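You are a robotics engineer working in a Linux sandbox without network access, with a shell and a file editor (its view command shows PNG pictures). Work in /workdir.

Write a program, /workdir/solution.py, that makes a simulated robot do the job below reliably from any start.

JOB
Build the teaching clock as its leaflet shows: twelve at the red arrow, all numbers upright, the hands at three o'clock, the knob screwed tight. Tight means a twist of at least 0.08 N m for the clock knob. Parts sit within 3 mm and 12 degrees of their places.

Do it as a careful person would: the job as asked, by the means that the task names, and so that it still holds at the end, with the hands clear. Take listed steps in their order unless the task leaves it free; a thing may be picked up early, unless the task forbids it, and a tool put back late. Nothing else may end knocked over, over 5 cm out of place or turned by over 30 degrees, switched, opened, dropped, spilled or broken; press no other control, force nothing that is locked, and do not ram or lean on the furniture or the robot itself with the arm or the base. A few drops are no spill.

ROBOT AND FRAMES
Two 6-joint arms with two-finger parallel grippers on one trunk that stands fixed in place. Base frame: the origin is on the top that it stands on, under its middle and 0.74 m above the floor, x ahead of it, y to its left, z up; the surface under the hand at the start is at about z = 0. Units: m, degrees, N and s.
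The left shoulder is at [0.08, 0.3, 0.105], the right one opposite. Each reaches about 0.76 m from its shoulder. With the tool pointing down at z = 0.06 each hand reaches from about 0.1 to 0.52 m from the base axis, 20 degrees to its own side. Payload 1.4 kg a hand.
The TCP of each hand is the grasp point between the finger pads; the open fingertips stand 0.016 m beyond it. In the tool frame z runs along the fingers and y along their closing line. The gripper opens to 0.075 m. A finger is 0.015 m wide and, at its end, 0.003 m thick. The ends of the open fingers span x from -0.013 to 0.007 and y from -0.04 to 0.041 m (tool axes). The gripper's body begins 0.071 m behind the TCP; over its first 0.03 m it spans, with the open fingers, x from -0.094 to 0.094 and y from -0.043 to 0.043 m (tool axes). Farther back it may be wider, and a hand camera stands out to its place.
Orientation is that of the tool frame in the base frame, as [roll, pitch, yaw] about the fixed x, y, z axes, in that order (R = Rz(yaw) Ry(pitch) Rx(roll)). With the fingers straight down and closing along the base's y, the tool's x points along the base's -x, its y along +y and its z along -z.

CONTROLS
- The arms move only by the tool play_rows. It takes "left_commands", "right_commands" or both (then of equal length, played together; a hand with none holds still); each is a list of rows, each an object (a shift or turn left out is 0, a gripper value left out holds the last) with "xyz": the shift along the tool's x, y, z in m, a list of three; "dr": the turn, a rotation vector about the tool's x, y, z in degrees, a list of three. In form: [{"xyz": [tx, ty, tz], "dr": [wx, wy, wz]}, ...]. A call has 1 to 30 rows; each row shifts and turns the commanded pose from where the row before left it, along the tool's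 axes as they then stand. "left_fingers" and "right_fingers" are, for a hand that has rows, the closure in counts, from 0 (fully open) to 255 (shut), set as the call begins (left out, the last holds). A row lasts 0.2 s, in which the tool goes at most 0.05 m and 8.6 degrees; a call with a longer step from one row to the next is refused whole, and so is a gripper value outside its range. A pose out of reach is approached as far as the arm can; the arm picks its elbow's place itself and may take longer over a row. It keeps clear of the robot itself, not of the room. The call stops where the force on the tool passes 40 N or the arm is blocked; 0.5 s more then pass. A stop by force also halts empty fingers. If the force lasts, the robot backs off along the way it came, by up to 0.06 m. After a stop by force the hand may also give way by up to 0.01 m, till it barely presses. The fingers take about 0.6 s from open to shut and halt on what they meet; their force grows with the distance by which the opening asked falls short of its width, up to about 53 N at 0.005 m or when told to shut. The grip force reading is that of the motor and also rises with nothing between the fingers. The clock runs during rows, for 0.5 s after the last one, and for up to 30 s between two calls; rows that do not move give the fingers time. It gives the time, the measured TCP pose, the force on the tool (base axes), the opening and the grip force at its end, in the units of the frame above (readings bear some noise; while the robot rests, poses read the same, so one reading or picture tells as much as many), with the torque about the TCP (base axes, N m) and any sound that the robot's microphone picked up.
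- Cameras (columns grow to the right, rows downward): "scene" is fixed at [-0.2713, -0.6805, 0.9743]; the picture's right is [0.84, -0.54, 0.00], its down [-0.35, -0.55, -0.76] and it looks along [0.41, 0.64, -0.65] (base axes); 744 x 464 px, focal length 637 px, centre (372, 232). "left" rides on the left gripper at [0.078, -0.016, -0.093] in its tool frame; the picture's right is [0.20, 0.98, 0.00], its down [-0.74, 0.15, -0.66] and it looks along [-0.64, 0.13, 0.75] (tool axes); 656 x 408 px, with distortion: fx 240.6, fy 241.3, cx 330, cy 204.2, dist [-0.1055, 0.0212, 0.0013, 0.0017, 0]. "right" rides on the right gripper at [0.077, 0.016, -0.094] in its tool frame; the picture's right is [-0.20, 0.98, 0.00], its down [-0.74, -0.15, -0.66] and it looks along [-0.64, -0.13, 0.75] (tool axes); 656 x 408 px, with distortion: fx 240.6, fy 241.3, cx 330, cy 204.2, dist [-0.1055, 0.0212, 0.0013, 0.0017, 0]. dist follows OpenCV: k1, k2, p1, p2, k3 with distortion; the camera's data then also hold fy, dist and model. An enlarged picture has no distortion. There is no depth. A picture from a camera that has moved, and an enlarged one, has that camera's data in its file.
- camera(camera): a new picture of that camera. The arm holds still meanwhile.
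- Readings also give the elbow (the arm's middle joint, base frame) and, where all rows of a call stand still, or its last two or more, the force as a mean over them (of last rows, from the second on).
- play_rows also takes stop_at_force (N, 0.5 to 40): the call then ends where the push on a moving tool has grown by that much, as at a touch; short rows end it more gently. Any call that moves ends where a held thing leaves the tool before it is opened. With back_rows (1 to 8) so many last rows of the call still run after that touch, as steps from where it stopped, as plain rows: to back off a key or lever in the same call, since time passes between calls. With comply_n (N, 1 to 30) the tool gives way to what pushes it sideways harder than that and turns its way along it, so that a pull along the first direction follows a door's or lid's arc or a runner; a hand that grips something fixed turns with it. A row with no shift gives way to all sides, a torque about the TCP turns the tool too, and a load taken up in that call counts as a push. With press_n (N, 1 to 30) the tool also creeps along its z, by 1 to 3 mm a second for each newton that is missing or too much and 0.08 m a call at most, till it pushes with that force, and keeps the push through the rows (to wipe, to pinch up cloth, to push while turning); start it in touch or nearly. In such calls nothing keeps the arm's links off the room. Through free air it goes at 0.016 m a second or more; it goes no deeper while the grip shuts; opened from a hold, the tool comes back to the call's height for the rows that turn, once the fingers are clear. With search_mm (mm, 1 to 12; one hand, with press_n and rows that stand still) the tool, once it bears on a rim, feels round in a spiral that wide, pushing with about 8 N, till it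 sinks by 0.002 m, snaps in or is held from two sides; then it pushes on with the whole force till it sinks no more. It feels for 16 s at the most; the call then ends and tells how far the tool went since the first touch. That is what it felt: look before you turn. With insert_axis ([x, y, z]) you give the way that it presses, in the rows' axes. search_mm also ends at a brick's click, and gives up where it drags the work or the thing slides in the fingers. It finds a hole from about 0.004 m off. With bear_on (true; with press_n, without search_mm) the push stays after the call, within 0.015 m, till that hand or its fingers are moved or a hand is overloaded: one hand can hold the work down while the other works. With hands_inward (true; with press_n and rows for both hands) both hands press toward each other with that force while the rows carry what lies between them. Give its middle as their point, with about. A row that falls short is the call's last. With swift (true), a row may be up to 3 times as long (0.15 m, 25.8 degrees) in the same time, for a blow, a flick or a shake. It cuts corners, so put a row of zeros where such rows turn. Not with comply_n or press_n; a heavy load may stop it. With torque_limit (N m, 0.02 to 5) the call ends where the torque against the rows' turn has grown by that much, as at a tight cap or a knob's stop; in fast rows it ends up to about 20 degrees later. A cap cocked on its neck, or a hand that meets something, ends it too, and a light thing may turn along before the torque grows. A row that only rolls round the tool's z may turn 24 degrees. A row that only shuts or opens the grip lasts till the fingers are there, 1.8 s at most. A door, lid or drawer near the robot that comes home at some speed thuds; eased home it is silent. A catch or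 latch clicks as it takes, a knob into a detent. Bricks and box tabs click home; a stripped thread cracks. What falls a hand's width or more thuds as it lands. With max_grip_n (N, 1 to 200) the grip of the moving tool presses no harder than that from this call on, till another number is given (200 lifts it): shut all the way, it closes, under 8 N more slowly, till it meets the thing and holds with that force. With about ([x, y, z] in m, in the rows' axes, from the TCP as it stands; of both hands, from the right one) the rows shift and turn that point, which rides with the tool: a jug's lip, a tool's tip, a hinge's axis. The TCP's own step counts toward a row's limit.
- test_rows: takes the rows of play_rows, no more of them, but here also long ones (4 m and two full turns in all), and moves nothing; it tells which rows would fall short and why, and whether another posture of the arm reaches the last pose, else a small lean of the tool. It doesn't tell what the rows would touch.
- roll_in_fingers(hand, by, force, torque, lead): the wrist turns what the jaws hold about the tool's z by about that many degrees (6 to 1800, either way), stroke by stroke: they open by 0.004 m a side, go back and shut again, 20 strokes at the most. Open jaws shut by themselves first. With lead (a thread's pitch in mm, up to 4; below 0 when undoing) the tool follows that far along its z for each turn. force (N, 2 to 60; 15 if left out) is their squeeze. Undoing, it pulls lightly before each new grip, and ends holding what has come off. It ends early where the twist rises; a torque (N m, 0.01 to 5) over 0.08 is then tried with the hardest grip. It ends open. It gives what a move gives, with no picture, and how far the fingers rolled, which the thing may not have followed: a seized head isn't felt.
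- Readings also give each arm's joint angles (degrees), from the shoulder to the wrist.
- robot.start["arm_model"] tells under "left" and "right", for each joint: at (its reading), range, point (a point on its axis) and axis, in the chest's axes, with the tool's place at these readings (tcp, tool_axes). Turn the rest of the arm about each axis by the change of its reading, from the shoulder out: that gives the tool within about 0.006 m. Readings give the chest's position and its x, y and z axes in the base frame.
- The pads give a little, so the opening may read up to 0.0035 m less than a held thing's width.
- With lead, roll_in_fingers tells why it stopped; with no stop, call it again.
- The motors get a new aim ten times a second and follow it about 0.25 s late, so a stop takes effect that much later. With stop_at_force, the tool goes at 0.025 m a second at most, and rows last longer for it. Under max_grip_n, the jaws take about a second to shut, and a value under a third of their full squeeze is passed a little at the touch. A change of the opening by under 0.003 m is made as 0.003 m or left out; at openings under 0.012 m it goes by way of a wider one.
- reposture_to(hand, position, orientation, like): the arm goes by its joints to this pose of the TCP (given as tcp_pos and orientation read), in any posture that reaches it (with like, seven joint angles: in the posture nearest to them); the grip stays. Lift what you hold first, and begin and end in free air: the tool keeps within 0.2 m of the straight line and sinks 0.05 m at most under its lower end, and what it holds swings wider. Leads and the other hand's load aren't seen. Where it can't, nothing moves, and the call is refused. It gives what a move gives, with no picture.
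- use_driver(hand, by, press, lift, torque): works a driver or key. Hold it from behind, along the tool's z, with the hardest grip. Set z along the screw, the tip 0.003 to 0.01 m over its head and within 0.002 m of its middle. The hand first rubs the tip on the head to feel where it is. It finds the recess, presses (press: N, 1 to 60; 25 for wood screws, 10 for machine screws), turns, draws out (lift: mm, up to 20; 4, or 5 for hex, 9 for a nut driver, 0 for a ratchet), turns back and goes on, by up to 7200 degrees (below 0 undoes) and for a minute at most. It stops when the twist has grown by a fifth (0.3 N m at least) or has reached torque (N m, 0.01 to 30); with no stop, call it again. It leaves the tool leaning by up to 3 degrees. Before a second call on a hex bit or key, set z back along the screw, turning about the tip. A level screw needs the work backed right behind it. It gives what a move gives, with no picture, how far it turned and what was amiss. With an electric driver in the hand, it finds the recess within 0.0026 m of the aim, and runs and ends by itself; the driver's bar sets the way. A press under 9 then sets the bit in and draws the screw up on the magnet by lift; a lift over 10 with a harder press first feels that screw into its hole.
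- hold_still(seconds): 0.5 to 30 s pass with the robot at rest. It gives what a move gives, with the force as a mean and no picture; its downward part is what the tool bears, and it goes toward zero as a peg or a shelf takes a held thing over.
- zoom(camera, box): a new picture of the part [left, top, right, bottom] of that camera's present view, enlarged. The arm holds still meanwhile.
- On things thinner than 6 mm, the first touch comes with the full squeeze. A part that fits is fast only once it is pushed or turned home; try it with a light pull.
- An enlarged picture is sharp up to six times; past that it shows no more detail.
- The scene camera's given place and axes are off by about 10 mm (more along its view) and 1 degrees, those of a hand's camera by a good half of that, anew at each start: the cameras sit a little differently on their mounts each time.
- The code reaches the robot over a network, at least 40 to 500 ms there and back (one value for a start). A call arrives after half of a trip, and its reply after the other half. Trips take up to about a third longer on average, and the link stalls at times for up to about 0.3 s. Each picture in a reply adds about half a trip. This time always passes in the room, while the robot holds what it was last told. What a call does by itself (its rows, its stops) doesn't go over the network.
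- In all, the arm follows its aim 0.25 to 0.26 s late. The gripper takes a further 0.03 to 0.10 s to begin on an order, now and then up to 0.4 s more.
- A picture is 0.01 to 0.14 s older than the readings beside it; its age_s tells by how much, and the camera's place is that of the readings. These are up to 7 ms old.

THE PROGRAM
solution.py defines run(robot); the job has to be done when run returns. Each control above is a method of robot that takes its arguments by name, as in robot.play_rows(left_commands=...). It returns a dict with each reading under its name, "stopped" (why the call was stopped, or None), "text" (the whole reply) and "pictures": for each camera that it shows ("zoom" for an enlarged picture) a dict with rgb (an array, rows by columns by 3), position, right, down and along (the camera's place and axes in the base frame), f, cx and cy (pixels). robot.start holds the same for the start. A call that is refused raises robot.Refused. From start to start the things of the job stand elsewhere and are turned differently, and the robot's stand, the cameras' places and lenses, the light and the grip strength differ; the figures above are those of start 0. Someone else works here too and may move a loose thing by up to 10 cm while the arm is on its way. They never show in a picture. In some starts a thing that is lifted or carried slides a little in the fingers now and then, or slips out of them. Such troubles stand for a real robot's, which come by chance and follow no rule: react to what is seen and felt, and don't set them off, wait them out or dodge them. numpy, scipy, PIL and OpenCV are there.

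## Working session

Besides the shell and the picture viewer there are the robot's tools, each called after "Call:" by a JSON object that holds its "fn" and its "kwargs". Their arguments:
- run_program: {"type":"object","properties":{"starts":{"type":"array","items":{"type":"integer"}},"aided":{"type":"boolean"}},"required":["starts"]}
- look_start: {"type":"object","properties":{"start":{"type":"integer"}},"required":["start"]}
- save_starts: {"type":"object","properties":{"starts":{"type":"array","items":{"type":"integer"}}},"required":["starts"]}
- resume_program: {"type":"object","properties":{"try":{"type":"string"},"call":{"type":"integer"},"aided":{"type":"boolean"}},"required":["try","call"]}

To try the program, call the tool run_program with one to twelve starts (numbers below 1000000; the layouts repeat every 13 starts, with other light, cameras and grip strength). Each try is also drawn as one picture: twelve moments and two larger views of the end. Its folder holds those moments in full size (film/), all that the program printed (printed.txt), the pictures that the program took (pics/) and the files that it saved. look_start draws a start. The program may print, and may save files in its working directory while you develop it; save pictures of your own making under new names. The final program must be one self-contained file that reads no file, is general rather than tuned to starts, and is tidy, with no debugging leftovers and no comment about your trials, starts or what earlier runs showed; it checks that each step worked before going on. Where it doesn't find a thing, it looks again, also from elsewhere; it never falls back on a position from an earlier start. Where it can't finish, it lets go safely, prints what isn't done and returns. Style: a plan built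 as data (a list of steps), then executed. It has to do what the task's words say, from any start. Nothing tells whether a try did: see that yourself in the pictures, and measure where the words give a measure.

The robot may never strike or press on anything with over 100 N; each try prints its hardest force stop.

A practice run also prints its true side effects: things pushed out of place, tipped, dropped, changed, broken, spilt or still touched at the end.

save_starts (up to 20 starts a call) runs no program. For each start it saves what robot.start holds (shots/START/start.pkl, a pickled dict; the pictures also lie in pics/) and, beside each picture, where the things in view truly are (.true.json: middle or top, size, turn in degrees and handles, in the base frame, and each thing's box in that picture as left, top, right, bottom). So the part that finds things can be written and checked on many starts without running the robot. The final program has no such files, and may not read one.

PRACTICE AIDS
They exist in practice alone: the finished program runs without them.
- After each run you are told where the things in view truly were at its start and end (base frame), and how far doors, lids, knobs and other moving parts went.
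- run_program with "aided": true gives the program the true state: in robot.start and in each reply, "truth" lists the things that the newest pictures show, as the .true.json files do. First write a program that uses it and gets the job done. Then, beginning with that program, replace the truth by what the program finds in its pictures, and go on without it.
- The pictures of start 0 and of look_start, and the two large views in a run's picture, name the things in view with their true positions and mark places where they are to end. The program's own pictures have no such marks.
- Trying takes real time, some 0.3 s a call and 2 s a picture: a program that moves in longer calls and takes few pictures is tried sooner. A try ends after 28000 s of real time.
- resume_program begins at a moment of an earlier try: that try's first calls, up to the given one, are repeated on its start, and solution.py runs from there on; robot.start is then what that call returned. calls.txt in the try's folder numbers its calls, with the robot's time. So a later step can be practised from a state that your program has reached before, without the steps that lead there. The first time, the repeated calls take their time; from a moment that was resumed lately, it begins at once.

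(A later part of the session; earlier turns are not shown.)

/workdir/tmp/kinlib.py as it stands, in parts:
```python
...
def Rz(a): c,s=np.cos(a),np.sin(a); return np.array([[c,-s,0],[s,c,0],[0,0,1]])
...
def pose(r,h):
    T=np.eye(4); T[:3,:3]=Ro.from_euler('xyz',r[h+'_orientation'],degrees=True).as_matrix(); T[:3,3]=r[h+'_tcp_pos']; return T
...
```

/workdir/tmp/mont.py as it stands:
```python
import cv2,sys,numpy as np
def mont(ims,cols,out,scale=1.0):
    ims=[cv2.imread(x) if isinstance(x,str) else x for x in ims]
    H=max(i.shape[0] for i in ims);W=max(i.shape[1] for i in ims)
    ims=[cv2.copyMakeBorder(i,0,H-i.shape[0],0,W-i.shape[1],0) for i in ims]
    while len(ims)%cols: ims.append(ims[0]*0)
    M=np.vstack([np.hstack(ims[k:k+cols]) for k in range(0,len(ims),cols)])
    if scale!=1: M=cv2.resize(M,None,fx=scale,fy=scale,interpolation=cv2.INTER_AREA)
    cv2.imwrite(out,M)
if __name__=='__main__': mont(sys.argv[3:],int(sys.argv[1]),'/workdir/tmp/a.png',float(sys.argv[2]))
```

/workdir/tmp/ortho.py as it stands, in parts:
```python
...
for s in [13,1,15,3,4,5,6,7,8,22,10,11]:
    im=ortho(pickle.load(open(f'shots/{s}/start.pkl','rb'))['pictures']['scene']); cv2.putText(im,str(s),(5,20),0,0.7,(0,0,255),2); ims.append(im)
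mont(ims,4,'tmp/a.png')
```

View /workdir/tmp/a.png

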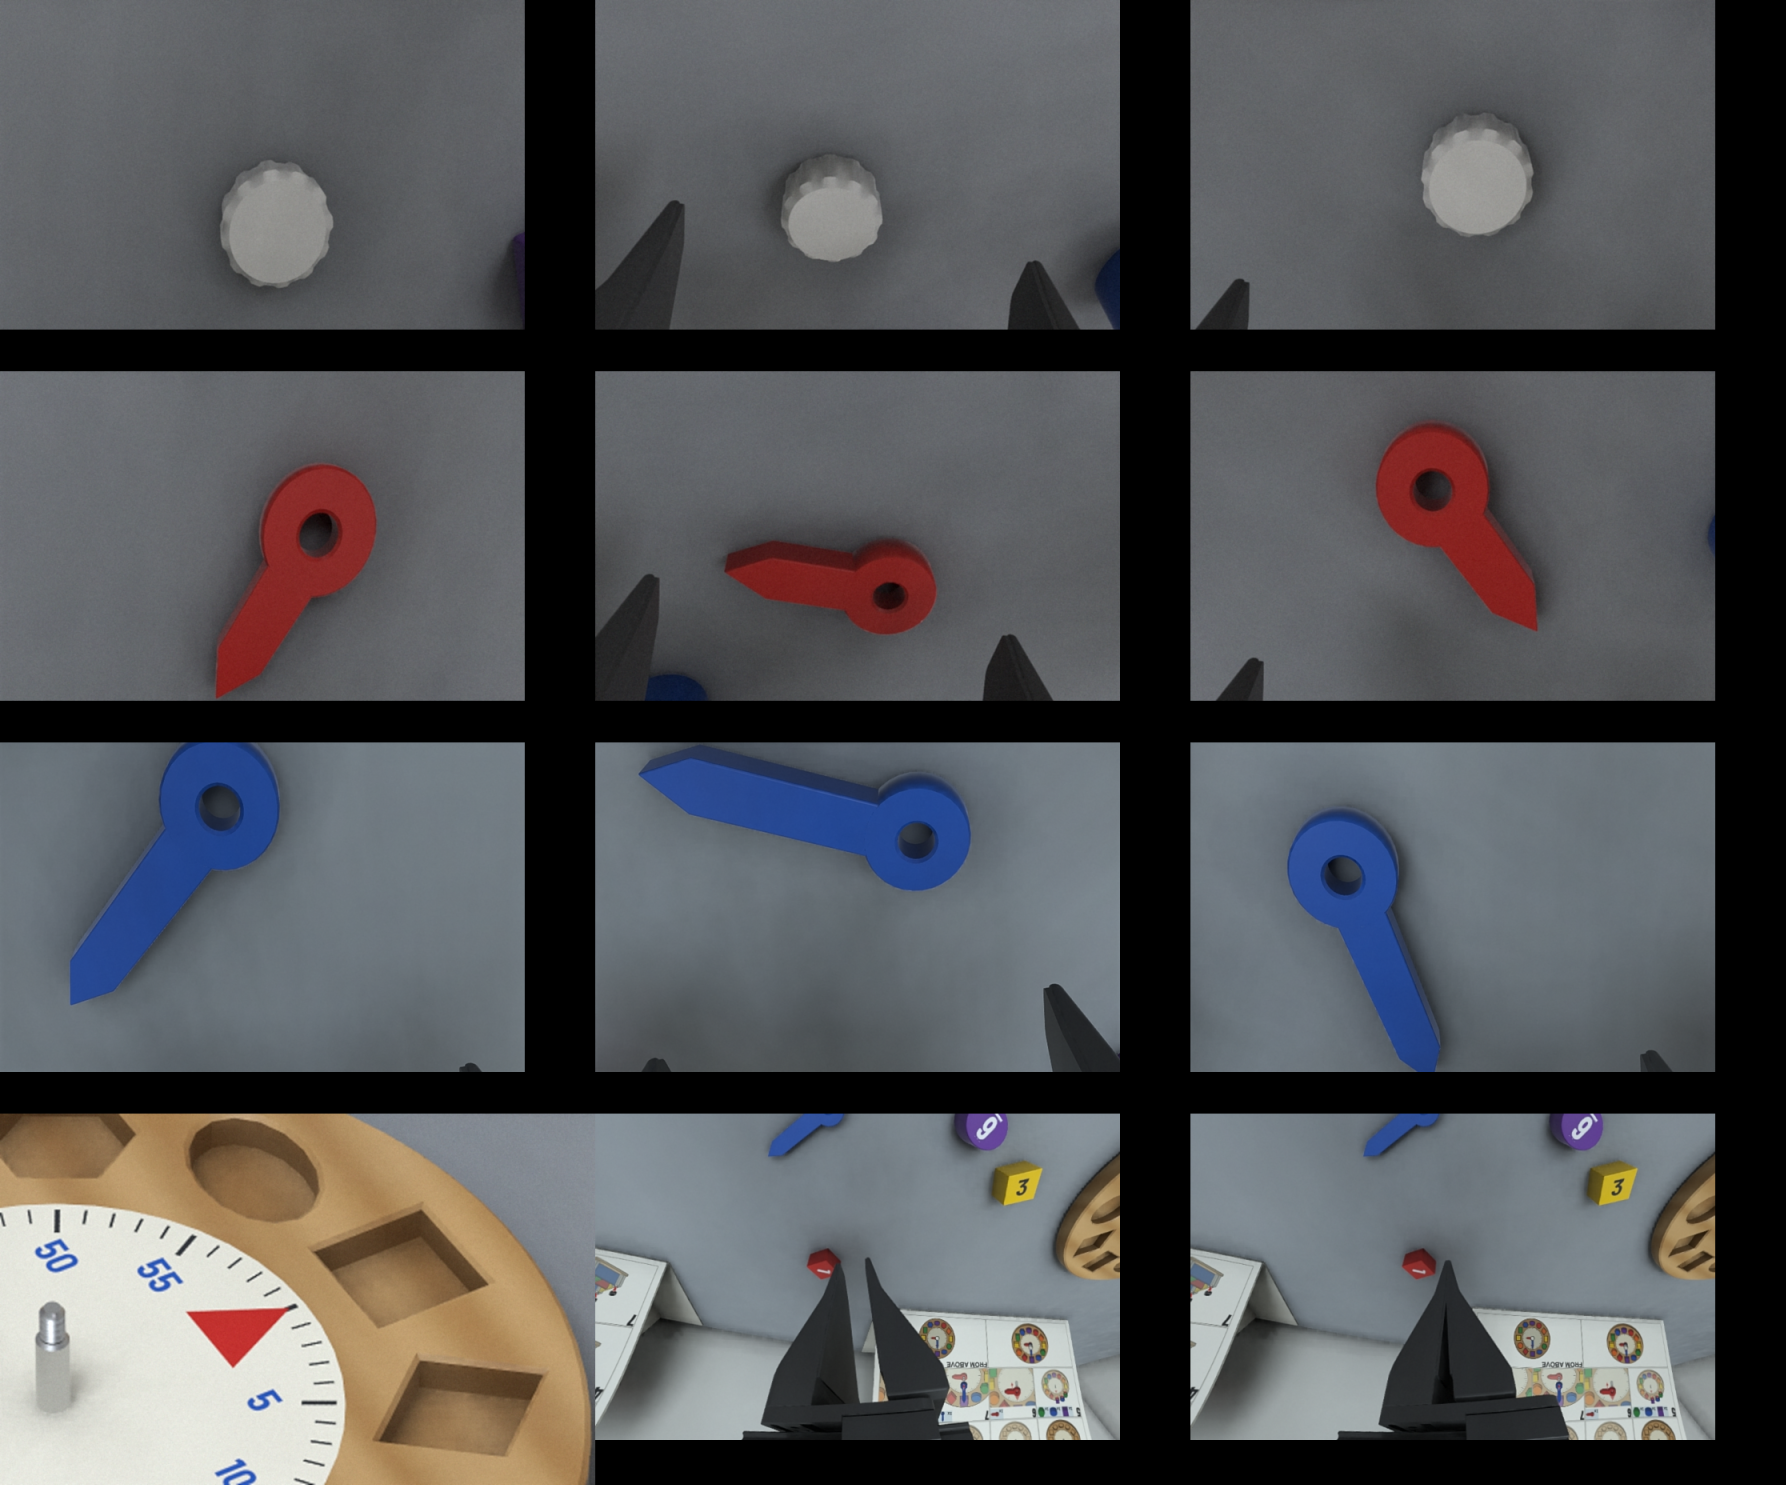

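View /workdir/tmp/b.png

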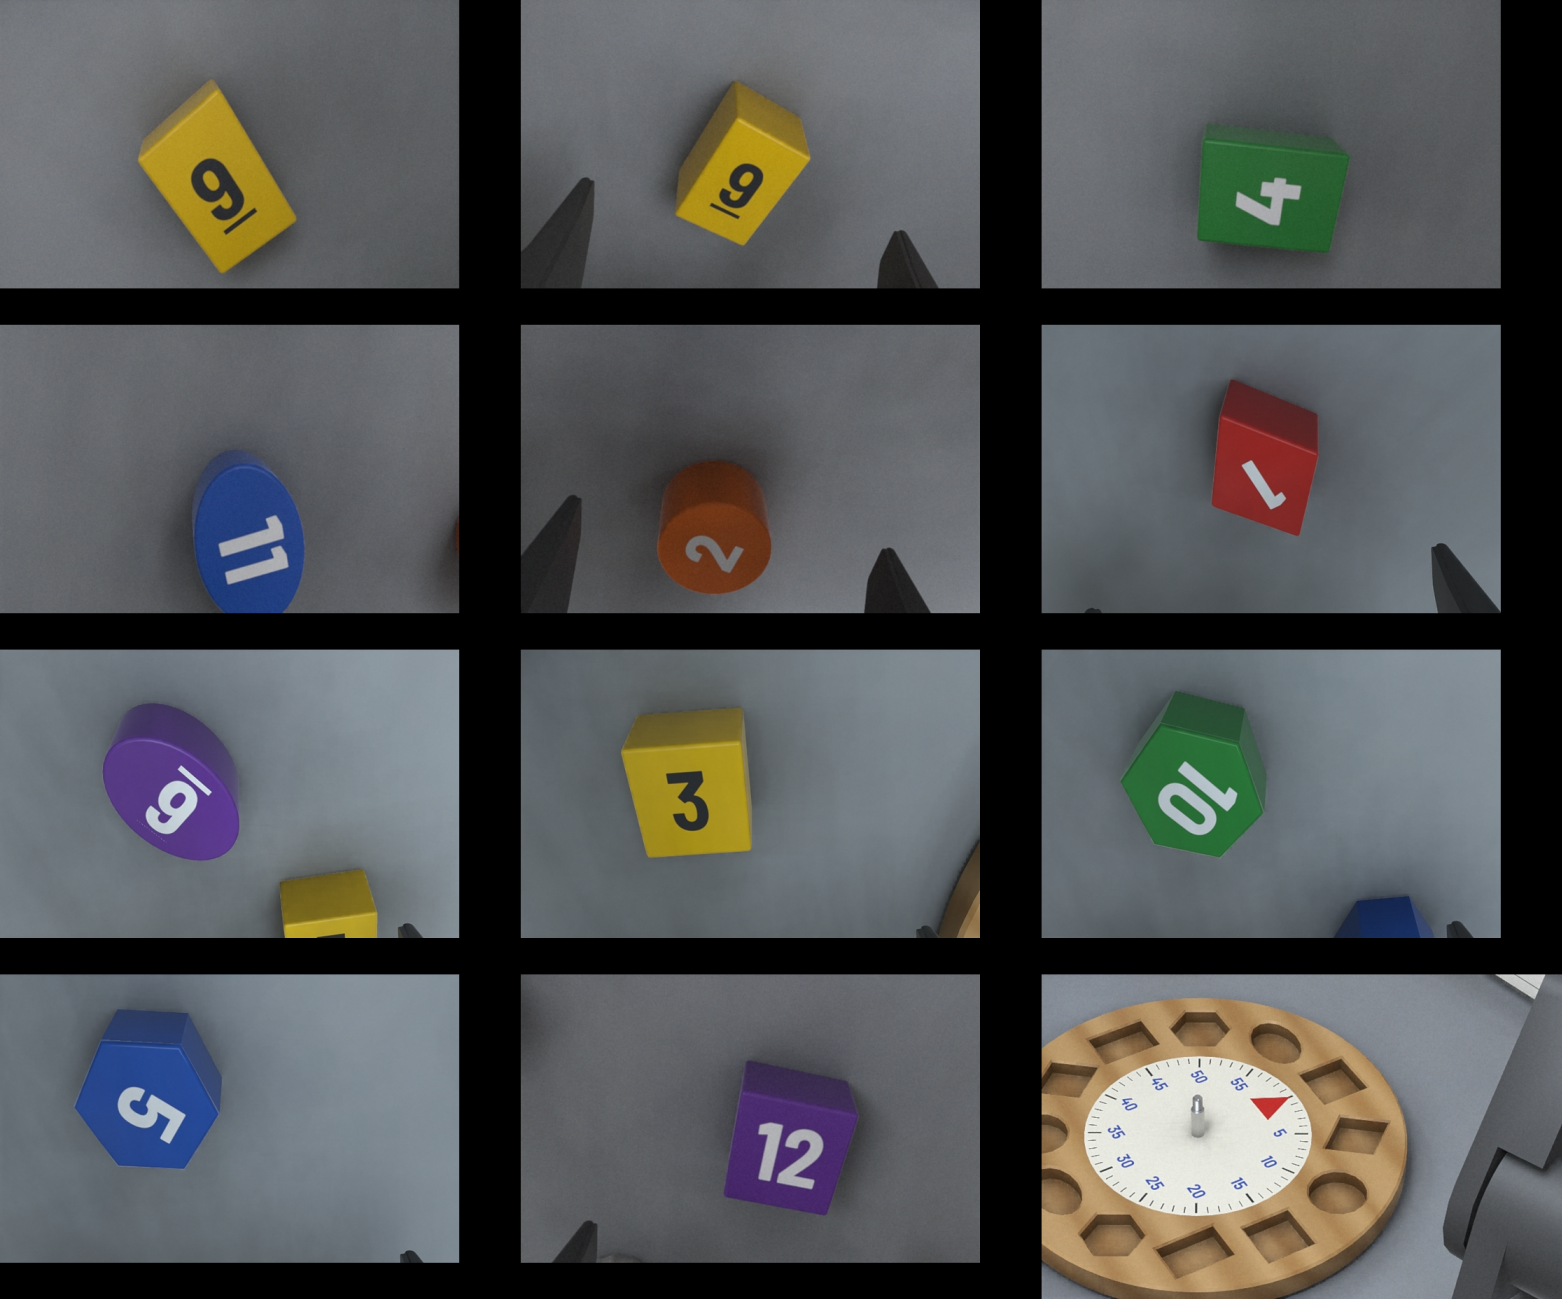

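```bash
cd /workdir; cat > tmp/rect.py <<'E'
import pickle,sys,cv2,numpy as np
exec(open('tmp/kinlib.py').read())
L=pickle.load(open('/workdir/runs/007_start0/log.pkl','rb'))
import json
p=json.load(open('runs/003_start0/pics/006_zoom.json')); p={k:np.array(v) for k,v in p.items()}; p['rgb']=cv2.imread('runs/003_start0/pics/006_zoom.png')[...,::-1]
def rect(p,c,yaw,z,half=0.14,res=0.00028):
    g=np.arange(-half,half,res); X,Y=np.meshgrid(g,-g); P=np.stack([X,Y,X*0],-1)@Rz(np.radians(yaw)).T+[c[0],c[1],z]-p['position']
    d=P@p['along']; u=p['cx']+p['f']*(P@p['right'])/d; v=p['cy']+p['f']*(P@p['down'])/d
    return cv2.remap(p['rgb'][...,::-1].copy(),u.astype('f4'),v.astype('f4'),cv2.INTER_CUBIC)
im=rect(p,(0.305,0.127),-93,0.018,half=0.16,res=0.00032)
cv2.imwrite('tmp/a.png',im)
E
python3 tmp/rect.py
```

```text
(no output)
```

View /workdir/tmp/a.png

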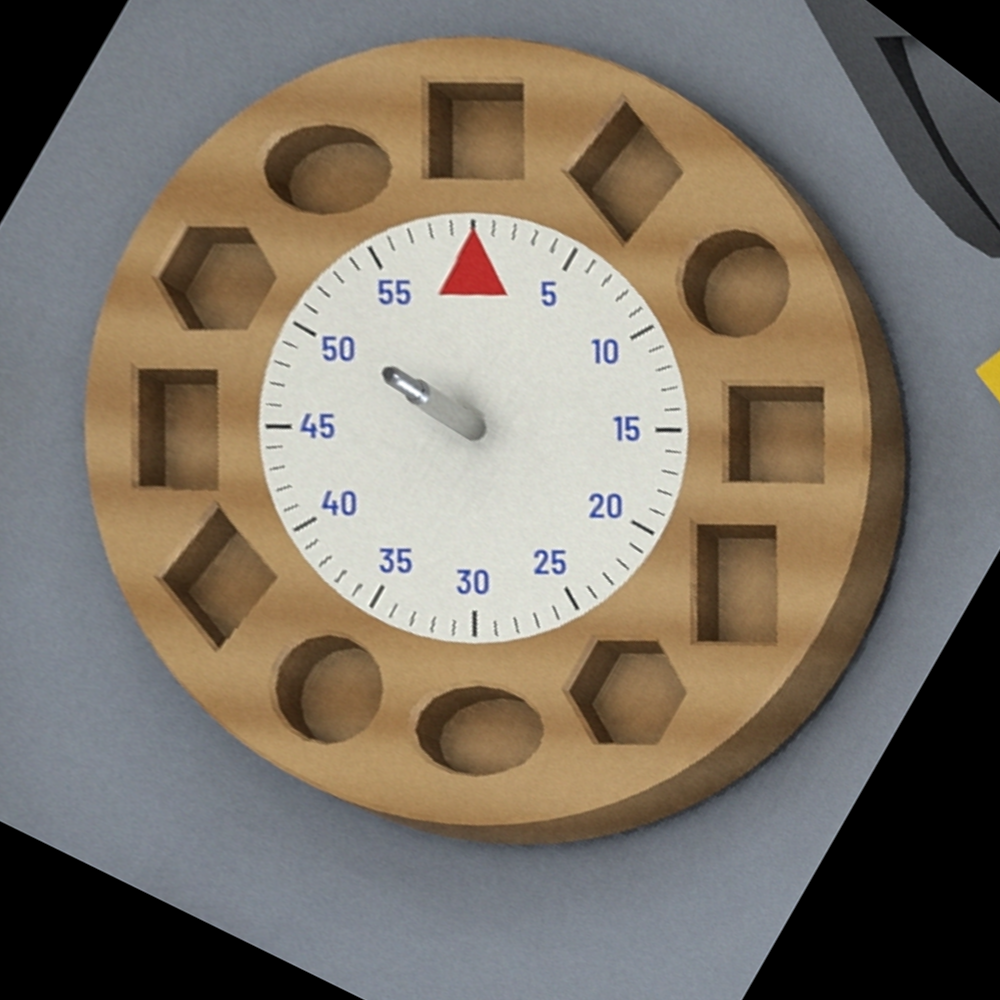

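```bash
cd /workdir; cat > src/10_geometry.py <<'E'
import cv2
import numpy as np
from scipy import ndimage
from scipy.optimize import least_squares
from scipy.spatial.transform import Rotation

# ---------------------------------------------------------------------------
# Frames
# ---------------------------------------------------------------------------

RAD = np.pi / 180


def turn(axis, angle):
    """Rotation matrices about x (0), y (1) or z (2); angle may be an array."""
    c, s = np.cos(angle), np.sin(angle)
    i, j = (axis + 1) % 3, (axis + 2) % 3
    R = np.zeros(np.shape(angle) + (3, 3))
    R[..., axis, axis] = 1
    R[..., i, i] = R[..., j, j] = c
    R[..., i, j], R[..., j, i] = -s, s
    return R


def frame(R=np.eye(3), p=(0, 0, 0)):
    R, p = np.asarray(R), np.asarray(p)
    T = np.zeros(np.broadcast_shapes(R.shape[:-2], p.shape[:-1]) + (4, 4))
    T[..., :3, :3], T[..., :3, 3], T[..., 3, 3] = R, p, 1
    return T


def flat(x, y, yaw=0.0, z=0.0):
    return frame(turn(2, yaw), (x, y, z))


def inv(T):
    Rt = np.swapaxes(T[..., :3, :3], -1, -2)
    return frame(Rt, -(Rt @ T[..., :3, 3:])[..., 0])


def apply(T, points):
    return np.asarray(points) @ T[:3, :3].T + T[:3, 3]


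def rotvec(R):
    return Rotation.from_matrix(R).as_rotvec()


def nudge(step):
    """Frame of a shift (first three) and a rotation vector (last three)."""
    return frame(Rotation.from_rotvec(step[..., 3:]).as_matrix(), step[..., :3])


def step_of(T):
    return np.concatenate([T[..., :3, 3], rotvec(T[..., :3, :3])], -1)


def shifted(T, dx=0.0, dy=0.0, dz=0.0):
    return frame(T[:3, :3], T[:3, 3] + (dx, dy, dz))


def yaw_of(T):
    return np.arctan2(T[1, 0] - T[0, 1], T[0, 0] + T[1, 1])


def tilt_of(T):
    return np.arccos(np.clip(T[2, 2], -1, 1))


def wrap(angle):
    return (angle + np.pi) % (2 * np.pi) - np.pi


def heading(angle):
    return np.stack([np.cos(angle), np.sin(angle)], -1)


def lift(xy, z):
    xy = np.asarray(xy, float)
    return np.concatenate([xy, np.broadcast_to(z, xy.shape[:-1])[..., None]], -1)


def norm(v):
    return np.linalg.norm(v, axis=-1)


def unit(v):
    return v / np.maximum(norm(v), 1e-12)[..., None]


def tool_pose(point, yaw, lean=0.0):
    """Fingers down at point, the camera looking along yaw; lean tips them that way."""
    R = turn(2, yaw) @ turn(1, np.pi - np.asarray(lean))
    return frame(R, point)


# ---------------------------------------------------------------------------
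# Arm kinematics
# ---------------------------------------------------------------------------

SIDES = {"left": 1, "right": -1}
JOINT_RANGE = RAD * np.array([[-148, 173], [-88, 118], [2, 175], [-88, 88], [2, 178], [-118, 118]])
MOUNT = np.array([0.06, 0.3, 0.105])
SHOULDER, UPPER_ARM, FOREARM, ELBOW_CRANK, WRIST = 0.02, 0.264, 0.245, 0.06, 0.074
TCP_OFFSET = np.array([0.044, 0.0, 0.1663])


def mount_of(side):
    return MOUNT * (1, SIDES[side], 1)


def links(side, q):
    """Frames of turret, upper arm, forearm, wrist, wrist pivot and tool at joint angles q."""
    s, q = SIDES[side], np.asarray(q)
    turret = frame(turn(2, -s * q[..., 0]), mount_of(side))
    upper = turret @ frame(turn(1, q[..., 1]), (SHOULDER, 0, 0))
    fore = upper @ frame(turn(1, q[..., 2]), (0, 0, UPPER_ARM))
    wrist = fore @ frame(turn(1, q[..., 3]), (-ELBOW_CRANK, 0, FOREARM))
    pivot = wrist @ frame(turn(0, -s * (q[..., 4] - np.pi / 2)), (0, 0, WRIST))
    tool = pivot @ frame(turn(2, -s * q[..., 5])) @ frame(p=TCP_OFFSET)
    return turret, upper, fore, wrist, pivot, tool


def forward(side, q):
    return links(side, q)[-1]


def inverse(side, T):
    """Joint angles for tool poses T; NaN where the arm is too short."""
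    s, R = SIDES[side], T[..., :3, :3]
    pivot = T[..., :3, 3] - R @ TCP_OFFSET - mount_of(side)
    azimuth = np.arctan2(pivot[..., 1], pivot[..., 0])
    local = turn(2, -azimuth) @ R
    pitch = np.arctan2(local[..., 0, 2], local[..., 2, 2]) % (2 * np.pi)
    swing = -np.arcsin(np.clip(local[..., 1, 2], -1, 1))
    rest = turn(0, -swing) @ turn(1, -pitch) @ local
    roll = np.arctan2(rest[..., 1, 0], rest[..., 0, 0])
    out = np.hypot(pivot[..., 0], pivot[..., 1]) - SHOULDER - WRIST * np.sin(pitch)
    up = pivot[..., 2] - WRIST * np.cos(pitch)
    fore = np.hypot(FOREARM, ELBOW_CRANK)
    cosine = (out ** 2 + up ** 2 - UPPER_ARM ** 2 - fore ** 2) / (2 * UPPER_ARM * fore)
    bend = np.arccos(np.where(abs(cosine) <= 1, cosine, np.nan))
    shoulder = np.arctan2(out, up) - np.arctan2(fore * np.sin(bend), UPPER_ARM + fore * cosine)
    elbow = bend + np.arctan2(ELBOW_CRANK, FOREARM)
    return np.stack([-s * azimuth, shoulder, elbow, pitch - shoulder - elbow,
                     np.pi / 2 - s * swing, -s * roll], -1)


def joint_margin(q):
    """Distance to the nearest joint stop; negative when out of range or reach."""
    margin = np.minimum(q - JOINT_RANGE[:, 0], JOINT_RANGE[:, 1] - q).min(-1)
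    return np.nan_to_num(margin, nan=-1.0)
E
cat > src/20_kit.py <<'E'


# ---------------------------------------------------------------------------
# The kit, as its leaflet shows it. Twelve o'clock is +y in every part's frame.
# ---------------------------------------------------------------------------

BOARD_RADIUS, BOARD_TOP, DIAL_RADIUS = 0.125, 0.018, 0.068
POCKET_RING, POCKET_FLOOR, POCKET_RIM = 0.096, 0.006, 0.0018
POST_TOP = 0.049
ARROW = np.array([(0.0, 0.0635), (-0.0105, 0.0425), (0.0105, 0.0425)])
TICK_RADII = (0.0585, 0.0625, 0.0655)


def ellipse(a, b, count=48):
    return heading(np.arange(count) * 2 * np.pi / count) * (a, b)


def box(a, b):
    return np.array([(a, b), (-a, b), (-a, -b), (a, -b)])


def edge_normals(outline):
    along = unit(np.roll(outline, -1, 0) - outline)
    return along[:, ::-1] * (1, -1)


def grown(outline, by):
    """The anticlockwise polygon with every side moved outward."""
    after = edge_normals(outline)
    before = np.roll(after, 1, 0)
    return outline + by * (after + before) / (1 + (after * before).sum(1))[:, None]


def samples(outline, spacing, inset=0.0):
    """Points spread along a closed polygon, with the outward normal at each."""
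    ends = np.roll(outline, -1, 0)
    length = norm(ends - outline)
    total = np.concatenate([[0], np.cumsum(length)])
    count = max(int(total[-1] / spacing), 4)
    at = (np.arange(count) + 0.5) * total[-1] / count
    side = np.searchsorted(total, at) - 1
    run = at - total[side]
    keep = (length[side] < 4 * inset) | ((run > inset) & (run < length[side] - inset))
    points = outline[side] + (ends - outline)[side] * (run / length[side])[:, None]
    return points[keep], edge_normals(outline)[side][keep]


OUTLINES = {
    "diamond": ellipse(0.0175, 0.0215, 4),
    "circle": ellipse(0.0165, 0.0165),
    "square": box(0.0145, 0.0145),
    "oblong": box(0.012, 0.018),
    "hexagon": ellipse(0.018, 0.018, 6),
    "oval": ellipse(0.0195, 0.0135),
}
BLOCK_SHAPES = ["diamond", "circle", "square", "oblong", "hexagon", "oval",
                "circle", "diamond", "oblong", "hexagon", "oval", "square"]
BLOCK_COLOURS = ["red", "orange", "yellow", "green", "blue", "purple"] * 2


def pocket_centre(number):
    return POCKET_RING * heading(np.pi / 2 - number * np.pi / 6)
E
cat > dev/lib.py <<'E'
import glob,pickle,sys,json,time,os
for f in sorted(glob.glob('/workdir/src/*.py')): exec(compile(open(f).read(),f,'exec'))
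sys.path.insert(0,'/workdir/tmp')
from mont import mont
np.set_printoptions(suppress=True,linewidth=200,precision=3)
def rpose(r,h): return frame(Rotation.from_euler('xyz',r[h+'_orientation'],degrees=True).as_matrix(), r[h+'_tcp_pos'])
E
cat > tmp/t.py <<'E'
exec(open('/workdir/dev/lib.py').read())
L=pickle.load(open('/workdir/runs/007_start0/log.pkl','rb'))
for l in L[1:60:7]:
    r=l[3];h=l[1]; T=rpose(r,h); q=inverse(h,T); print(q/RAD-np.delete(r[h+'_joint angles'],2), abs(forward(h,q)-T).max())
print(tool_pose((0,0,0),0.0,0.3))
E
python3 tmp/t.py
```

```text
[ 0.021  0.033 -0.07   0.082  0.022  0.043] 3.3306690738754696e-16
[ 0.003 -0.006 -0.111  0.035 -0.002  0.003] 5.058639653392627e-16
[ 0.045 -0.007  0.075 -0.043  0.056  0.045] 2.454633718507182e-16
[-0.     0.066 -0.023  0.012 -0.034  0.   ] 3.3306690738754696e-16
[-0.006  0.071 -0.139  0.072  0.033 -0.005] 3.3306690738754696e-16
[-0.022  0.055 -0.003  0.048 -0.002 -0.022] 3.3306690738754696e-16
[ 0.071  0.057 -0.113  0.05   0.017 -0.029] 3.235259282696745e-16
[-0.022 -0.018  0.004  0.013 -0.003  0.078] 2.220446049250313e-16
[-0.007  0.024 -0.085  0.055  0.    -0.007] 2.749257755155162e-16
[[-0.955  0.     0.296  0.   ]
 [ 0.     1.     0.     0.   ]
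 [-0.296  0.    -0.955  0.   ]
 [ 0.     0.     0.     1.   ]]
```

```bash
cd /workdir; cat > tmp/col.py <<'E'
exec(open('/workdir/dev/lib.py').read())
import collections
names=['one','two','three','four','five','six','seven','eight','nine','ten','eleven','twelve']
acc=collections.defaultdict(list)
for d in sorted(glob.glob('shots/*')):
    st=pickle.load(open(d+'/start.pkl','rb'))
    for c in ('scene','left','right'):
        im=st['pictures'][c]['rgb'].astype(float)
        px=im.reshape(-1,3); sat=(px.max(1)-px.min(1))/(px.max(1)+1)
        th=json.load(open(f'{d}/pics/000_{c}.true.json'))['things']
        tab=[]
        for t in th:
            if 'block' not in t['name']: continue
            l,tp,r,b=t['box']; w=(r-l)//2
            q=im[max(0,tp-w):b+w,max(0,l-w):r+w].reshape(-1,3); s=(q.max(1)-q.min(1))/(q.max(1)+1); tab.append(q[(s<0.25)&(q.max(1)>60)])
        if not tab: continue
        tab=np.median(np.vstack(tab),0)
        if c!='right': print(d,c,tab,tab/tab[1], end=' | ' if c=='scene' else '\n')
        for t in th:
            l,tp,r,b=t['box']; q=im[tp:b,l:r].reshape(-1,3)/tab
            if len(q)<60: continue
            s=(q.max(1)-q.min(1))/(q.max(1)+1e-3)
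            if 'block' in t['name']:
                k=q[s>0.45]
                if len(k)>30: acc[BLOCK_COLOURS[names.index(t['name'].split()[1])]].append(np.median(k,0))
            if 'board' in t['name']:
                k=q[(s>0.3)]; acc['wood'].append(np.median(k,0)); k=q[(s<0.25)&(q.min(1)>1.25)]
                if len(k)>100: acc['white'].append(np.median(k,0))
            if 'knob' in t['name']: acc['knob'].append(np.percentile(q,80,axis=0))
print()
for k,v in acc.items():
    v=np.array(v); c=v/v.sum(1)[:,None]; print(k,len(v),v.mean(0),'sum',v.sum(1).min().round(2),v.sum(1).max().round(2),'chroma',c.mean(0),c.std(0),c.min(0),c.max(0))
E
python3 tmp/col.py
```

```text
shots/0 scene [119. 124. 132.] [0.96  1.    1.065] | Traceback (most recent call last):
  File "/workdir/tmp/col.py", line 14, in <module>
    l,tp,r,b=t['box']; w=(r-l)//2
             ~^^^^^^^
KeyError: 'box'
```

```bash
cd /workdir; sed -i "s/th=json.load(open(f'{d}\/pics\/000_{c}.true.json'))\['things'\]/th=[t for t in json.load(open(f'{d}\/pics\/000_{c}.true.json'))['things'] if 'box' in t]/" tmp/col.py; python3 tmp/col.py
```

```text
shots/0 scene [119. 124. 132.] [0.96  1.    1.065] | shots/0 left [ 97. 100. 102.] [0.97 1.   1.02]
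shots/1 scene [115. 113. 111.] [1.018 1.    0.982] | shots/1 left [108. 105. 101.] [1.029 1.    0.962]
shots/10 scene [100. 106. 108.] [0.943 1.    1.019] | shots/10 left [107. 113. 116.] [0.947 1.    1.027]
shots/11 scene [126. 123. 119.] [1.024 1.    0.967] | shots/11 left [122. 121. 115.] [1.008 1.    0.95 ]
shots/12 scene [126. 125. 129.] [1.008 1.    1.032] | shots/12 left [126. 123. 127.] [1.024 1.    1.033]
shots/13 scene [102.  98.  96.] [1.041 1.    0.98 ] | shots/13 left [106. 104. 101.] [1.019 1.    0.971]
shots/15 scene [100. 104. 111.] [0.962 1.    1.067] | shots/15 left [105. 103. 105.] [1.019 1.    1.019]
shots/17 scene [140. 134. 135.] [1.045 1.    1.007] | shots/17 left [157. 162. 172.] [0.969 1.    1.062]
shots/2 scene [110. 111. 113.] [0.991 1.    1.018] | shots/2 left [97. 97. 98.] [1.   1.   1.01]
shots/20 scene [104. 106. 111.] [0.981 1.    1.047] | shots/20 left [121. 125. 129.] [0.968 1.    1.032]
shots/22 scene [98. 99. 99.] [0.99 1.   1.  ] | shots/22 left [118. 125. 128.] [0.944 1.    1.024]
shots/3 scene [106. 105. 104.] [1.01 1.   0.99] | shots/3 left [92. 90. 87.] [1.022 1.    0.967]
shots/4 scene [125. 126. 123.] [0.992 1.    0.976] | shots/4 left [182. 186. 179.] [0.978 1.    0.962]
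shots/5 scene [143. 144. 146.] [0.993 1.    1.014] | shots/5 left [127. 126. 127.] [1.008 1.    1.008]
shots/6 scene [93. 94. 97.] [0.989 1.    1.032] | shots/6 left [122. 118. 119.] [1.034 1.    1.008]
shots/7 scene [94. 92. 90.] [1.022 1.    0.978] | shots/7 left [118. 113. 107.] [1.044 1.    0.947]
shots/8 scene [104. 100.  98.] [1.04 1.   0.98] | shots/8 left [ 98. 100. 102.] [0.98 1.   1.02]

wood 19 [1.309 0.99  0.647] sum 2.53 3.29 chroma [0.445 0.336 0.219] [0.008 0.004 0.005] [0.433 0.324 0.21 ] [0.466 0.341 0.231]
white 19 [1.827 1.767 1.629] sum 4.26 5.88 chroma [0.35  0.338 0.312] [0.004 0.002 0.006] [0.337 0.334 0.306] [0.355 0.341 0.329]
red 44 [1.092 0.38  0.353] sum 0.94 2.58 chroma [0.6   0.207 0.193] [0.024 0.012 0.012] [0.522 0.172 0.16 ] [0.668 0.244 0.234]
orange 47 [1.295 0.694 0.363] sum 1.13 3.62 chroma [0.555 0.293 0.152] [0.024 0.011 0.021] [0.48  0.271 0.109] [0.605 0.314 0.219]
yellow 52 [1.317 1.08  0.312] sum 1.59 3.73 chroma [0.487 0.398 0.116] [0.011 0.009 0.015] [0.459 0.383 0.093] [0.519 0.418 0.155]
green 47 [0.333 0.723 0.371] sum 0.77 2.2 chroma [0.232 0.509 0.259] [0.012 0.017 0.006] [0.208 0.476 0.246] [0.256 0.543 0.274]
blue 45 [0.369 0.561 1.001] sum 1.04 2.65 chroma [0.19  0.29  0.521] [0.014 0.007 0.018] [0.165 0.27  0.479] [0.229 0.301 0.557]
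knob 29 [1.627 1.596 1.524] sum 3.64 5.66 chroma [0.343 0.336 0.321] [0.002 0.001 0.002] [0.338 0.333 0.317] [0.346 0.338 0.327]
purple 37 [0.66  0.423 0.88 ] sum 0.92 2.77 chroma [0.337 0.214 0.449] [0.007 0.01  0.01 ] [0.331 0.194 0.426] [0.37  0.229 0.469]
```

```bash
cd /workdir; cat > src/30_vision.py <<'E'


# ---------------------------------------------------------------------------
# Pictures, colours and edges
# ---------------------------------------------------------------------------

TINTS = {
    "grey": (0.0, 0.0), "wood": (0.168, 0.101), "red": (0.40, 0.012), "orange": (0.333, 0.122),
    "yellow": (0.23, 0.244), "green": (-0.152, 0.217), "blue": (-0.216, -0.2),
    "purple": (0.006, -0.204),
}


def tint(rgb):
    """Colour without its brightness, as a point in the hue plane."""
    r, g, b = np.moveaxis(rgb, -1, 0)
    return np.stack([r - (g + b) / 2, 0.866 * (g - b)], -1) / (r + g + b + 6)[..., None]


def likeness(tints, colour):
    """From 0 to 1: how much the tints look like that paint, in light or in shade."""
    aim = np.array(TINTS[colour])
    size = norm(aim)
    along = tints @ aim / size ** 2
    hue = abs(np.arctan2(tints[..., 1] * aim[0] - tints[..., 0] * aim[1], tints @ aim)) / RAD
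    if colour == "wood":
        return np.clip((along - 0.35) / 0.3, 0, 1) * np.clip((12 - hue) / 4, 0, 1)
    least, spread = {"orange": (0.52, 11), "yellow": (0.45, 11), "red": (0.35, 13)}.get(colour, (0.3, 28))
    return np.clip((along - least) / 0.25, 0, 1) * np.clip((spread - hue) / (0.4 * spread), 0, 1)


class View:
    """An undistorted picture, with the camera's pose as well as it is known."""

    def __init__(self, picture, balance=(1, 1, 1)):
        self.rgb = picture["rgb"].astype(np.float32) * np.float32(balance)
        self.f = picture["f"]
        self.centre = np.array([picture["cx"], picture["cy"]]) - 0.5
        self.size = np.array(self.rgb.shape[1::-1])
        axes = np.array([picture["right"], picture["down"], picture["along"]]).T
        self.given = frame(Rotation.from_matrix(axes).as_matrix(), picture["position"])
        self.pose = self.given
        self.hidden = np.zeros(self.rgb.shape[:2], np.uint8)

    def pixels(self, local):
        return self.centre + self.f * local[..., :2] / np.maximum(local[..., 2:], 1e-3)

    def project(self, points):
        return self.pixels(apply(inv(self.pose), points))

    def rays(self, uv):
        return lift((np.asarray(uv) - self.centre) / self.f, 1.0) @ self.pose[:3, :3].T

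    def ground(self, uv, z):
        """Where the rays through these pixels meet the level z."""
        rays, eye = self.rays(uv), self.pose[:3, 3]
        return eye + rays * ((z - eye[2]) / np.minimum(rays[..., 2], -1e-3))[..., None]

    def inside(self, uv, border=0):
        return ((uv >= border) & (uv <= self.size - 1 - border)).all(-1)

    def visible(self, uv):
        return self.inside(uv) & (self.read(uv, self.hidden) == 0)

    def read(self, uv, image=None):
        image = self.rgb if image is None else image
        grid = np.clip(uv, -1e4, 1e4).astype(np.float32).reshape(len(uv), -1, 2)
        values = cv2.remap(image, grid, None, cv2.INTER_LINEAR, borderMode=cv2.BORDER_REPLICATE)
        return values.reshape(uv.shape[:-1] + image.shape[2:])

    def hide(self, points):
        """Marks the picture as covered by the convex body with these corners."""
        local = apply(inv(self.pose), points)
        if local[:, 2].min() > 0.005:
            hull = cv2.convexHull(np.round(self.pixels(local)).astype(np.int32))
            cv2.fillConvexPoly(self.hidden, hull, 255)

    def scale(self, point):
        """Pixels a metre at that point."""
        return self.f / apply(inv(self.pose), point)[..., 2]


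class Edges:
    """Points on a thing's edges, in its own frame, all of one look.

    contrast maps colours to a value that is high inside; accept judges the colours found
    inside and outside; a line is a dark stroke; bulge is the radius of a rounded edge.
    """

    def __init__(self, points, outward, along, contrast, accept=None, weight=1.0, line=False, bulge=0.0):
        self.points, self.outward, self.along = points, outward, along
        self.contrast, self.accept = contrast, accept
        self.weight, self.line, self.bulge = weight, line, bulge


def level_edges(points, normals, z, *look, **more):
    outward = lift(normals, 0.0)
    return Edges(lift(points, z), outward, np.cross((0, 0, 1), outward), *look, **more)


def find_edges(view, T, edges, reach):
    """Looks across each edge for where it truly lies; T is the thing in the camera's frame."""
    local = apply(T, edges.points)
    uv = view.pixels(local)
    along = unit(view.pixels(local + 1e-4 * edges.along @ T[:3, :3].T) - uv)
    across = along[:, ::-1] * (1, -1)
    outward = view.pixels(local + 1e-4 * edges.outward @ T[:3, :3].T) - uv
    across *= np.where((across * outward).sum(1) < 0, -1, 1)[:, None]
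    scale = view.f / np.maximum(local[:, 2], 0.01)
    swell = edges.bulge * scale
    seen = (local[:, 2] > 0.02) & view.inside(uv, 5) & view.visible(uv + across * swell[:, None])
    if not seen.any():
        return None
    uv, along, across, scale, swell = uv[seen], along[seen], across[seen], scale[seen], swell[seen]
    pitch = np.maximum(np.maximum(reach * scale / 14, 0.00012 * scale), 0.7)
    half = int(np.clip(np.ceil((reach * scale / pitch).max()), 2, 14))
    steps = np.arange(-half - 5, half + 6)
    line = uv[:, None] + across[:, None] * (swell[:, None] + pitch[:, None] * steps)[..., None]
    colours = sum(view.read(line + along[:, None] * (k * pitch)[:, None, None]) for k in (-1.2, 0, 1.2)) / 3
    value = edges.contrast(colours)
    kernel = [1, 1, 0, -1, -2, -1, 0, 1, 1] if edges.line else [1, 1, 0.7, 0, -0.7, -1, -1]
    response = ndimage.correlate1d(value, np.array(kernel) / 2.7, axis=1)[:, 5:-5]
    best = np.argmax(response * (1 - 0.4 * (steps[5:-5] / half) ** 2), 1)
    rows = np.arange(len(uv))
    window = best[:, None] + np.arange(11)
    near = colours[rows[:, None], window]
    inner, outer = near[:, :2].mean(1), near[:, -2:].mean(1)
    if edges.line:
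        depth = np.maximum((inner + outer).sum(1)[:, None] / 2 - near[:, 1:-1].sum(2), 0) ** 2
        fine = depth @ np.arange(-4, 5) / (depth.sum(1) + 1e-6)
    else:
        step = inner - outer
        share = ((near[:, 2:-2] - outer[:, None]) * step[:, None]).sum(2) / ((step ** 2).sum(1)[:, None] + 1e-6)
        fine = np.clip(share, -0.3, 1.3).sum(1) - 3.5
    offset = pitch * (steps[5 + best] + fine)
    good = (response[rows, best] > 0.3) & (abs(fine) < 2) & view.visible(line[rows[:, None], window]).all(1)
    if edges.accept:
        good &= edges.accept(inner, outer)
    return {"points": edges.points[seen], "across": across, "scale": scale, "good": good,
            "at": (uv * across).sum(1) + offset, "weight": np.full(len(uv), edges.weight)}


class Fit:
    """A thing's pose in the camera's frame, with its information matrix and its support."""

    def __init__(self, pose, information, support, count, scatter):
        self.pose, self.information = pose, information
        self.support, self.count, self.scatter = support, count, scatter


def fit_pose(view, model, T, reaches, prior=None):
    """Pulls the model's edges onto those in the picture.

    T is the thing in the camera's frame; prior(T) gives further residuals, in units of
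    their own uncertainty.
    """
    probes = nudge(np.eye(6) * 1e-5)
    for reach in reaches:
        found = [find_edges(view, T, e, reach) for e in model(inv(T)[:3, 3], reach) if len(e.points)]
        found = [f for f in found if f]
        if not found:
            return None
        data = {key: np.concatenate([f[key] for f in found]) for key in found[0]}
        expected = data["weight"].sum()
        if data["good"].sum() < 12:
            return None
        data = {key: values[data["good"]] for key, values in data.items()}
        noise = np.maximum(0.4, 0.0001 * data["scale"])
        limit = np.maximum(0.8 * reach * data["scale"], 3 * noise)
        trust = data["weight"] * min(1.0, 40 / len(noise)) / np.maximum(noise, limit / 8) ** 2

        def misses(pose):
            return (view.pixels(apply(pose, data["points"])) * data["across"]).sum(1) - data["at"]

        for attempt in range(5):
            miss = misses(T)
            J = np.stack([misses(T @ p) - miss for p in probes], 1) / 1e-5
            cut = np.maximum(limit * (1.6 - 0.25 * attempt), 3 * noise)
            w = trust * np.maximum(1 - (miss / cut) ** 2, 0) ** 2
            information = J.T @ (w[:, None] * J)
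            H, g = information + np.diag([1e2] * 3 + [1.0] * 3), J.T @ (w * miss)
            if prior:
                extra = prior(T)
                K = np.stack([prior(T @ p) - extra for p in probes], 1) / 1e-5
                H, g = H + K.T @ K, g + K.T @ extra
            T = T @ nudge(-np.linalg.solve(H, g))
    miss = misses(T)
    close = abs(miss) < 3 * noise
    scatter = np.sqrt(np.mean((miss[close] / data["scale"][close]) ** 2)) if close.any() else 1.0
    return Fit(T, information, data["weight"][close].sum() / expected, int(close.sum()), scatter)


def near_pose(expected, shift, angle):
    """A prior that holds a pose near the expected one (tolerances along its own axes)."""
    back = inv(expected)
    tolerance = np.concatenate([np.broadcast_to(shift, 3), np.broadcast_to(angle, 3)])
    return lambda T: step_of(back @ T) / tolerance


def brightness(colours):
    """Log brightness, scaled so that a clear step is about 1."""
    return np.log(colours.sum(-1) + 20) / 0.35


def is_plain(colours):
    return norm(tint(colours)) < 0.08


def is_wood(colours):
    return likeness(tint(colours), "wood") > 0.5


# ---------------------------------------------------------------------------
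# The board in a picture
# ---------------------------------------------------------------------------

def board_model(empty):
    """Edges of the board, with the pockets of the numbers in empty."""
    def woodness(colours):
        return np.clip(tint(colours) @ TINTS["wood"] / norm(TINTS["wood"]) ** 2, 0, 1.2)

    def paper(inner, outer):
        return is_plain(inner) & is_plain(outer)

    around = heading(np.arange(180) * 2 * RAD)
    minutes = heading(np.arange(60) * 6 * RAD)
    hours = np.array([m for i, m in enumerate(minutes) if i % 5 == 0 and i != 15])
    dial = level_edges(DIAL_RADIUS * around, around, BOARD_TOP, lambda c: -woodness(c),
                       lambda a, b: is_plain(a) & is_wood(b) & (a.sum(1) > b.sum(1)))
    arrow = level_edges(*samples(ARROW, 0.002, 0.002), BOARD_TOP, lambda c: likeness(tint(c), "red"),
                        lambda a, b: is_plain(b))
    long_ticks = level_edges(np.vstack([0.0595 * hours, 0.061 * hours]), np.vstack([hours, hours])[:, ::-1] * (1, -1),
                             BOARD_TOP, brightness, paper, line=True, weight=2.0)
    ticks = level_edges(0.0642 * minutes, minutes[:, ::-1] * (1, -1), BOARD_TOP,
                        lambda c: 2 * brightness(c), paper, line=True, weight=2.0)
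    rims = [samples(grown(OUTLINES[BLOCK_SHAPES[n - 1]], POCKET_RIM) + pocket_centre(n), 0.005, 0.002) for n in empty]

    def model(eye, reach):
        away = ((eye[:2] - BOARD_RADIUS * around) * around).sum(1) < 0
        rim = level_edges(BOARD_RADIUS * around, around, np.where(away, BOARD_TOP - 0.001, 0.001), woodness,
                          lambda a, b: is_wood(a) & is_plain(b), weight=0.3)
        edges = [dial, arrow, rim, long_ticks]
        if reach < 0.0025:
            edges.append(ticks)
        elif rims:
            points, normals = map(np.vstack, zip(*rims))
            edges.append(level_edges(points, normals, BOARD_TOP, lambda c: -2 * brightness(c),
                                     lambda a, b: is_wood(b), weight=0.5))
        return edges
    return model
E
cat > dev/dbg.py <<'E'
def draw_model(view,T,model,reach=0.001,im=None,zoom=1):
    if im is None:
        im=np.clip(view.rgb[...,::-1],0,255).astype(np.uint8).copy(); im[view.hidden>0]=im[view.hidden>0]//2+np.uint8([60,0,60])
        if zoom!=1: im=cv2.resize(im,None,fx=zoom,fy=zoom,interpolation=cv2.INTER_CUBIC)
    for e in model(inv(T)[:3,3],reach):
        if not len(e.points): continue
        f=find_edges(view,T,e,reach)
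        if not f: continue
        uv=view.pixels(apply(T,f['points'])); miss=f['at']-(uv*f['across']).sum(1)
        for p,g,m,a,s in zip(uv,f['good'],miss,f['across'],f['scale']):
            p=(p+a*e.bulge*s+0.5)*zoom-0.5
            cv2.circle(im,(int(round(p[0]*16)),int(round(p[1]*16))),16,(0,255,0) if g and abs(m)<3*max(0.4,0.0001*s) else ((0,255,255) if g else (0,0,255)),-1,cv2.LINE_AA,4)
    return im
E
cat >> dev/lib.py <<'E'
exec(open('/workdir/dev/dbg.py').read())
E
cat > tmp/t.py <<'E'
exec(open('/workdir/dev/lib.py').read())
L=pickle.load(open('/workdir/runs/007_start0/log.pkl','rb'))
B=flat(0.249,0.15,-93*RAD); ims=[]; M=board_model(range(1,13)); out=[]
for i,l in enumerate(L):
    if l[0] not in('board','sboard'): continue
    v=View(l[4]['pictures']['zoom']); T0=inv(v.pose)@B
    t=time.time()
    f=fit_pose(v,M,T0,[0.025,0.015,0.01,0.006,0.004,0.002,0.001],near_pose(T0,0.03,0.1))
    if f is None: print(i,'none'); continue
    C=B@inv(f.pose)
    print(i,l[1],round(f.support,2),f.count,round(f.scatter*1000,3),(C[:3,3]-v.pose[:3,3])*1000,rotvec(C[:3,:3]@v.pose[:3,:3].T)/RAD,round(time.time()-t,2))
    ims.append(draw_model(v,f.pose,M)); out.append((i,f.pose))
pickle.dump(out,open('tmp/bposes.pkl','wb'))
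mont(ims[:20:2][:9],3,'tmp/a.png',0.8)
E
python3 tmp/t.py
```

```text
1 left 0.93 171 0.163 [-5.798  3.392  0.413] [1.99  1.392 0.497] 0.04
2 left 1.0 205 0.198 [-3.91   5.587 -1.736] [2.031 1.83  0.383] 0.05
3 left 1.0 120 0.113 [-3.427  2.836  4.321] [1.817 0.931 0.418] 0.04
4 left 0.98 221 0.205 [-1.043 -3.925  1.735] [1.455 2.328 0.341] 0.05
5 left 0.94 235 0.273 [ 3.746 -5.249 -2.773] [1.21  3.159 0.423] 0.05
6 left 0.93 282 0.236 [ 1.692 -2.894 -0.558] [1.476 2.59  0.523] 0.05
7 left 0.81 365 0.26 [0.642 3.182 2.415] [2.538 1.585 0.576] 0.06
8 left 0.95 310 0.215 [3.063 8.023 4.115] [2.657 1.018 0.605] 0.05
9 left 0.99 166 0.179 [ 6.549 11.72   4.318] [2.068 0.779 0.588] 0.04
10 left 0.97 276 0.254 [12.529  9.551  0.766] [2.422 1.029 0.65 ] 0.05
11 left 0.99 119 0.114 [-1.013  9.261  4.946] [1.836 0.329 0.343] 0.04
12 left 0.95 214 0.208 [ 1.49  -2.405 -1.328] [1.679 2.542 0.35 ] 0.05
13 left 0.94 182 0.203 [ 4.824 10.471  3.543] [1.779 1.6   0.59 ] 0.04
14 left 0.99 123 0.115 [-4.011  2.661  4.277] [1.9   0.965 0.281] 0.04
56 right 0.85 323 0.192 [-10.303  11.958 -17.599] [ 3.45  -3.402 -0.082] 0.05
57 right 0.85 379 0.232 [-12.201  13.434 -21.81 ] [ 3.667 -2.567 -0.399] 0.06
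58 right 0.87 387 0.234 [-16.004  11.569 -17.793] [ 3.502 -2.028 -0.413] 0.06
59 right 0.98 383 0.201 [-12.554  18.427 -17.836] [ 3.745 -2.217 -0.024] 0.05
60 right 0.8 318 0.281 [-15.226  11.574 -14.515] [ 3.152 -2.479 -0.155] 0.05
61 scene 0.97 363 0.202 [ 3.076 -8.072  8.877] [-0.271  0.79   0.834] 0.06
```

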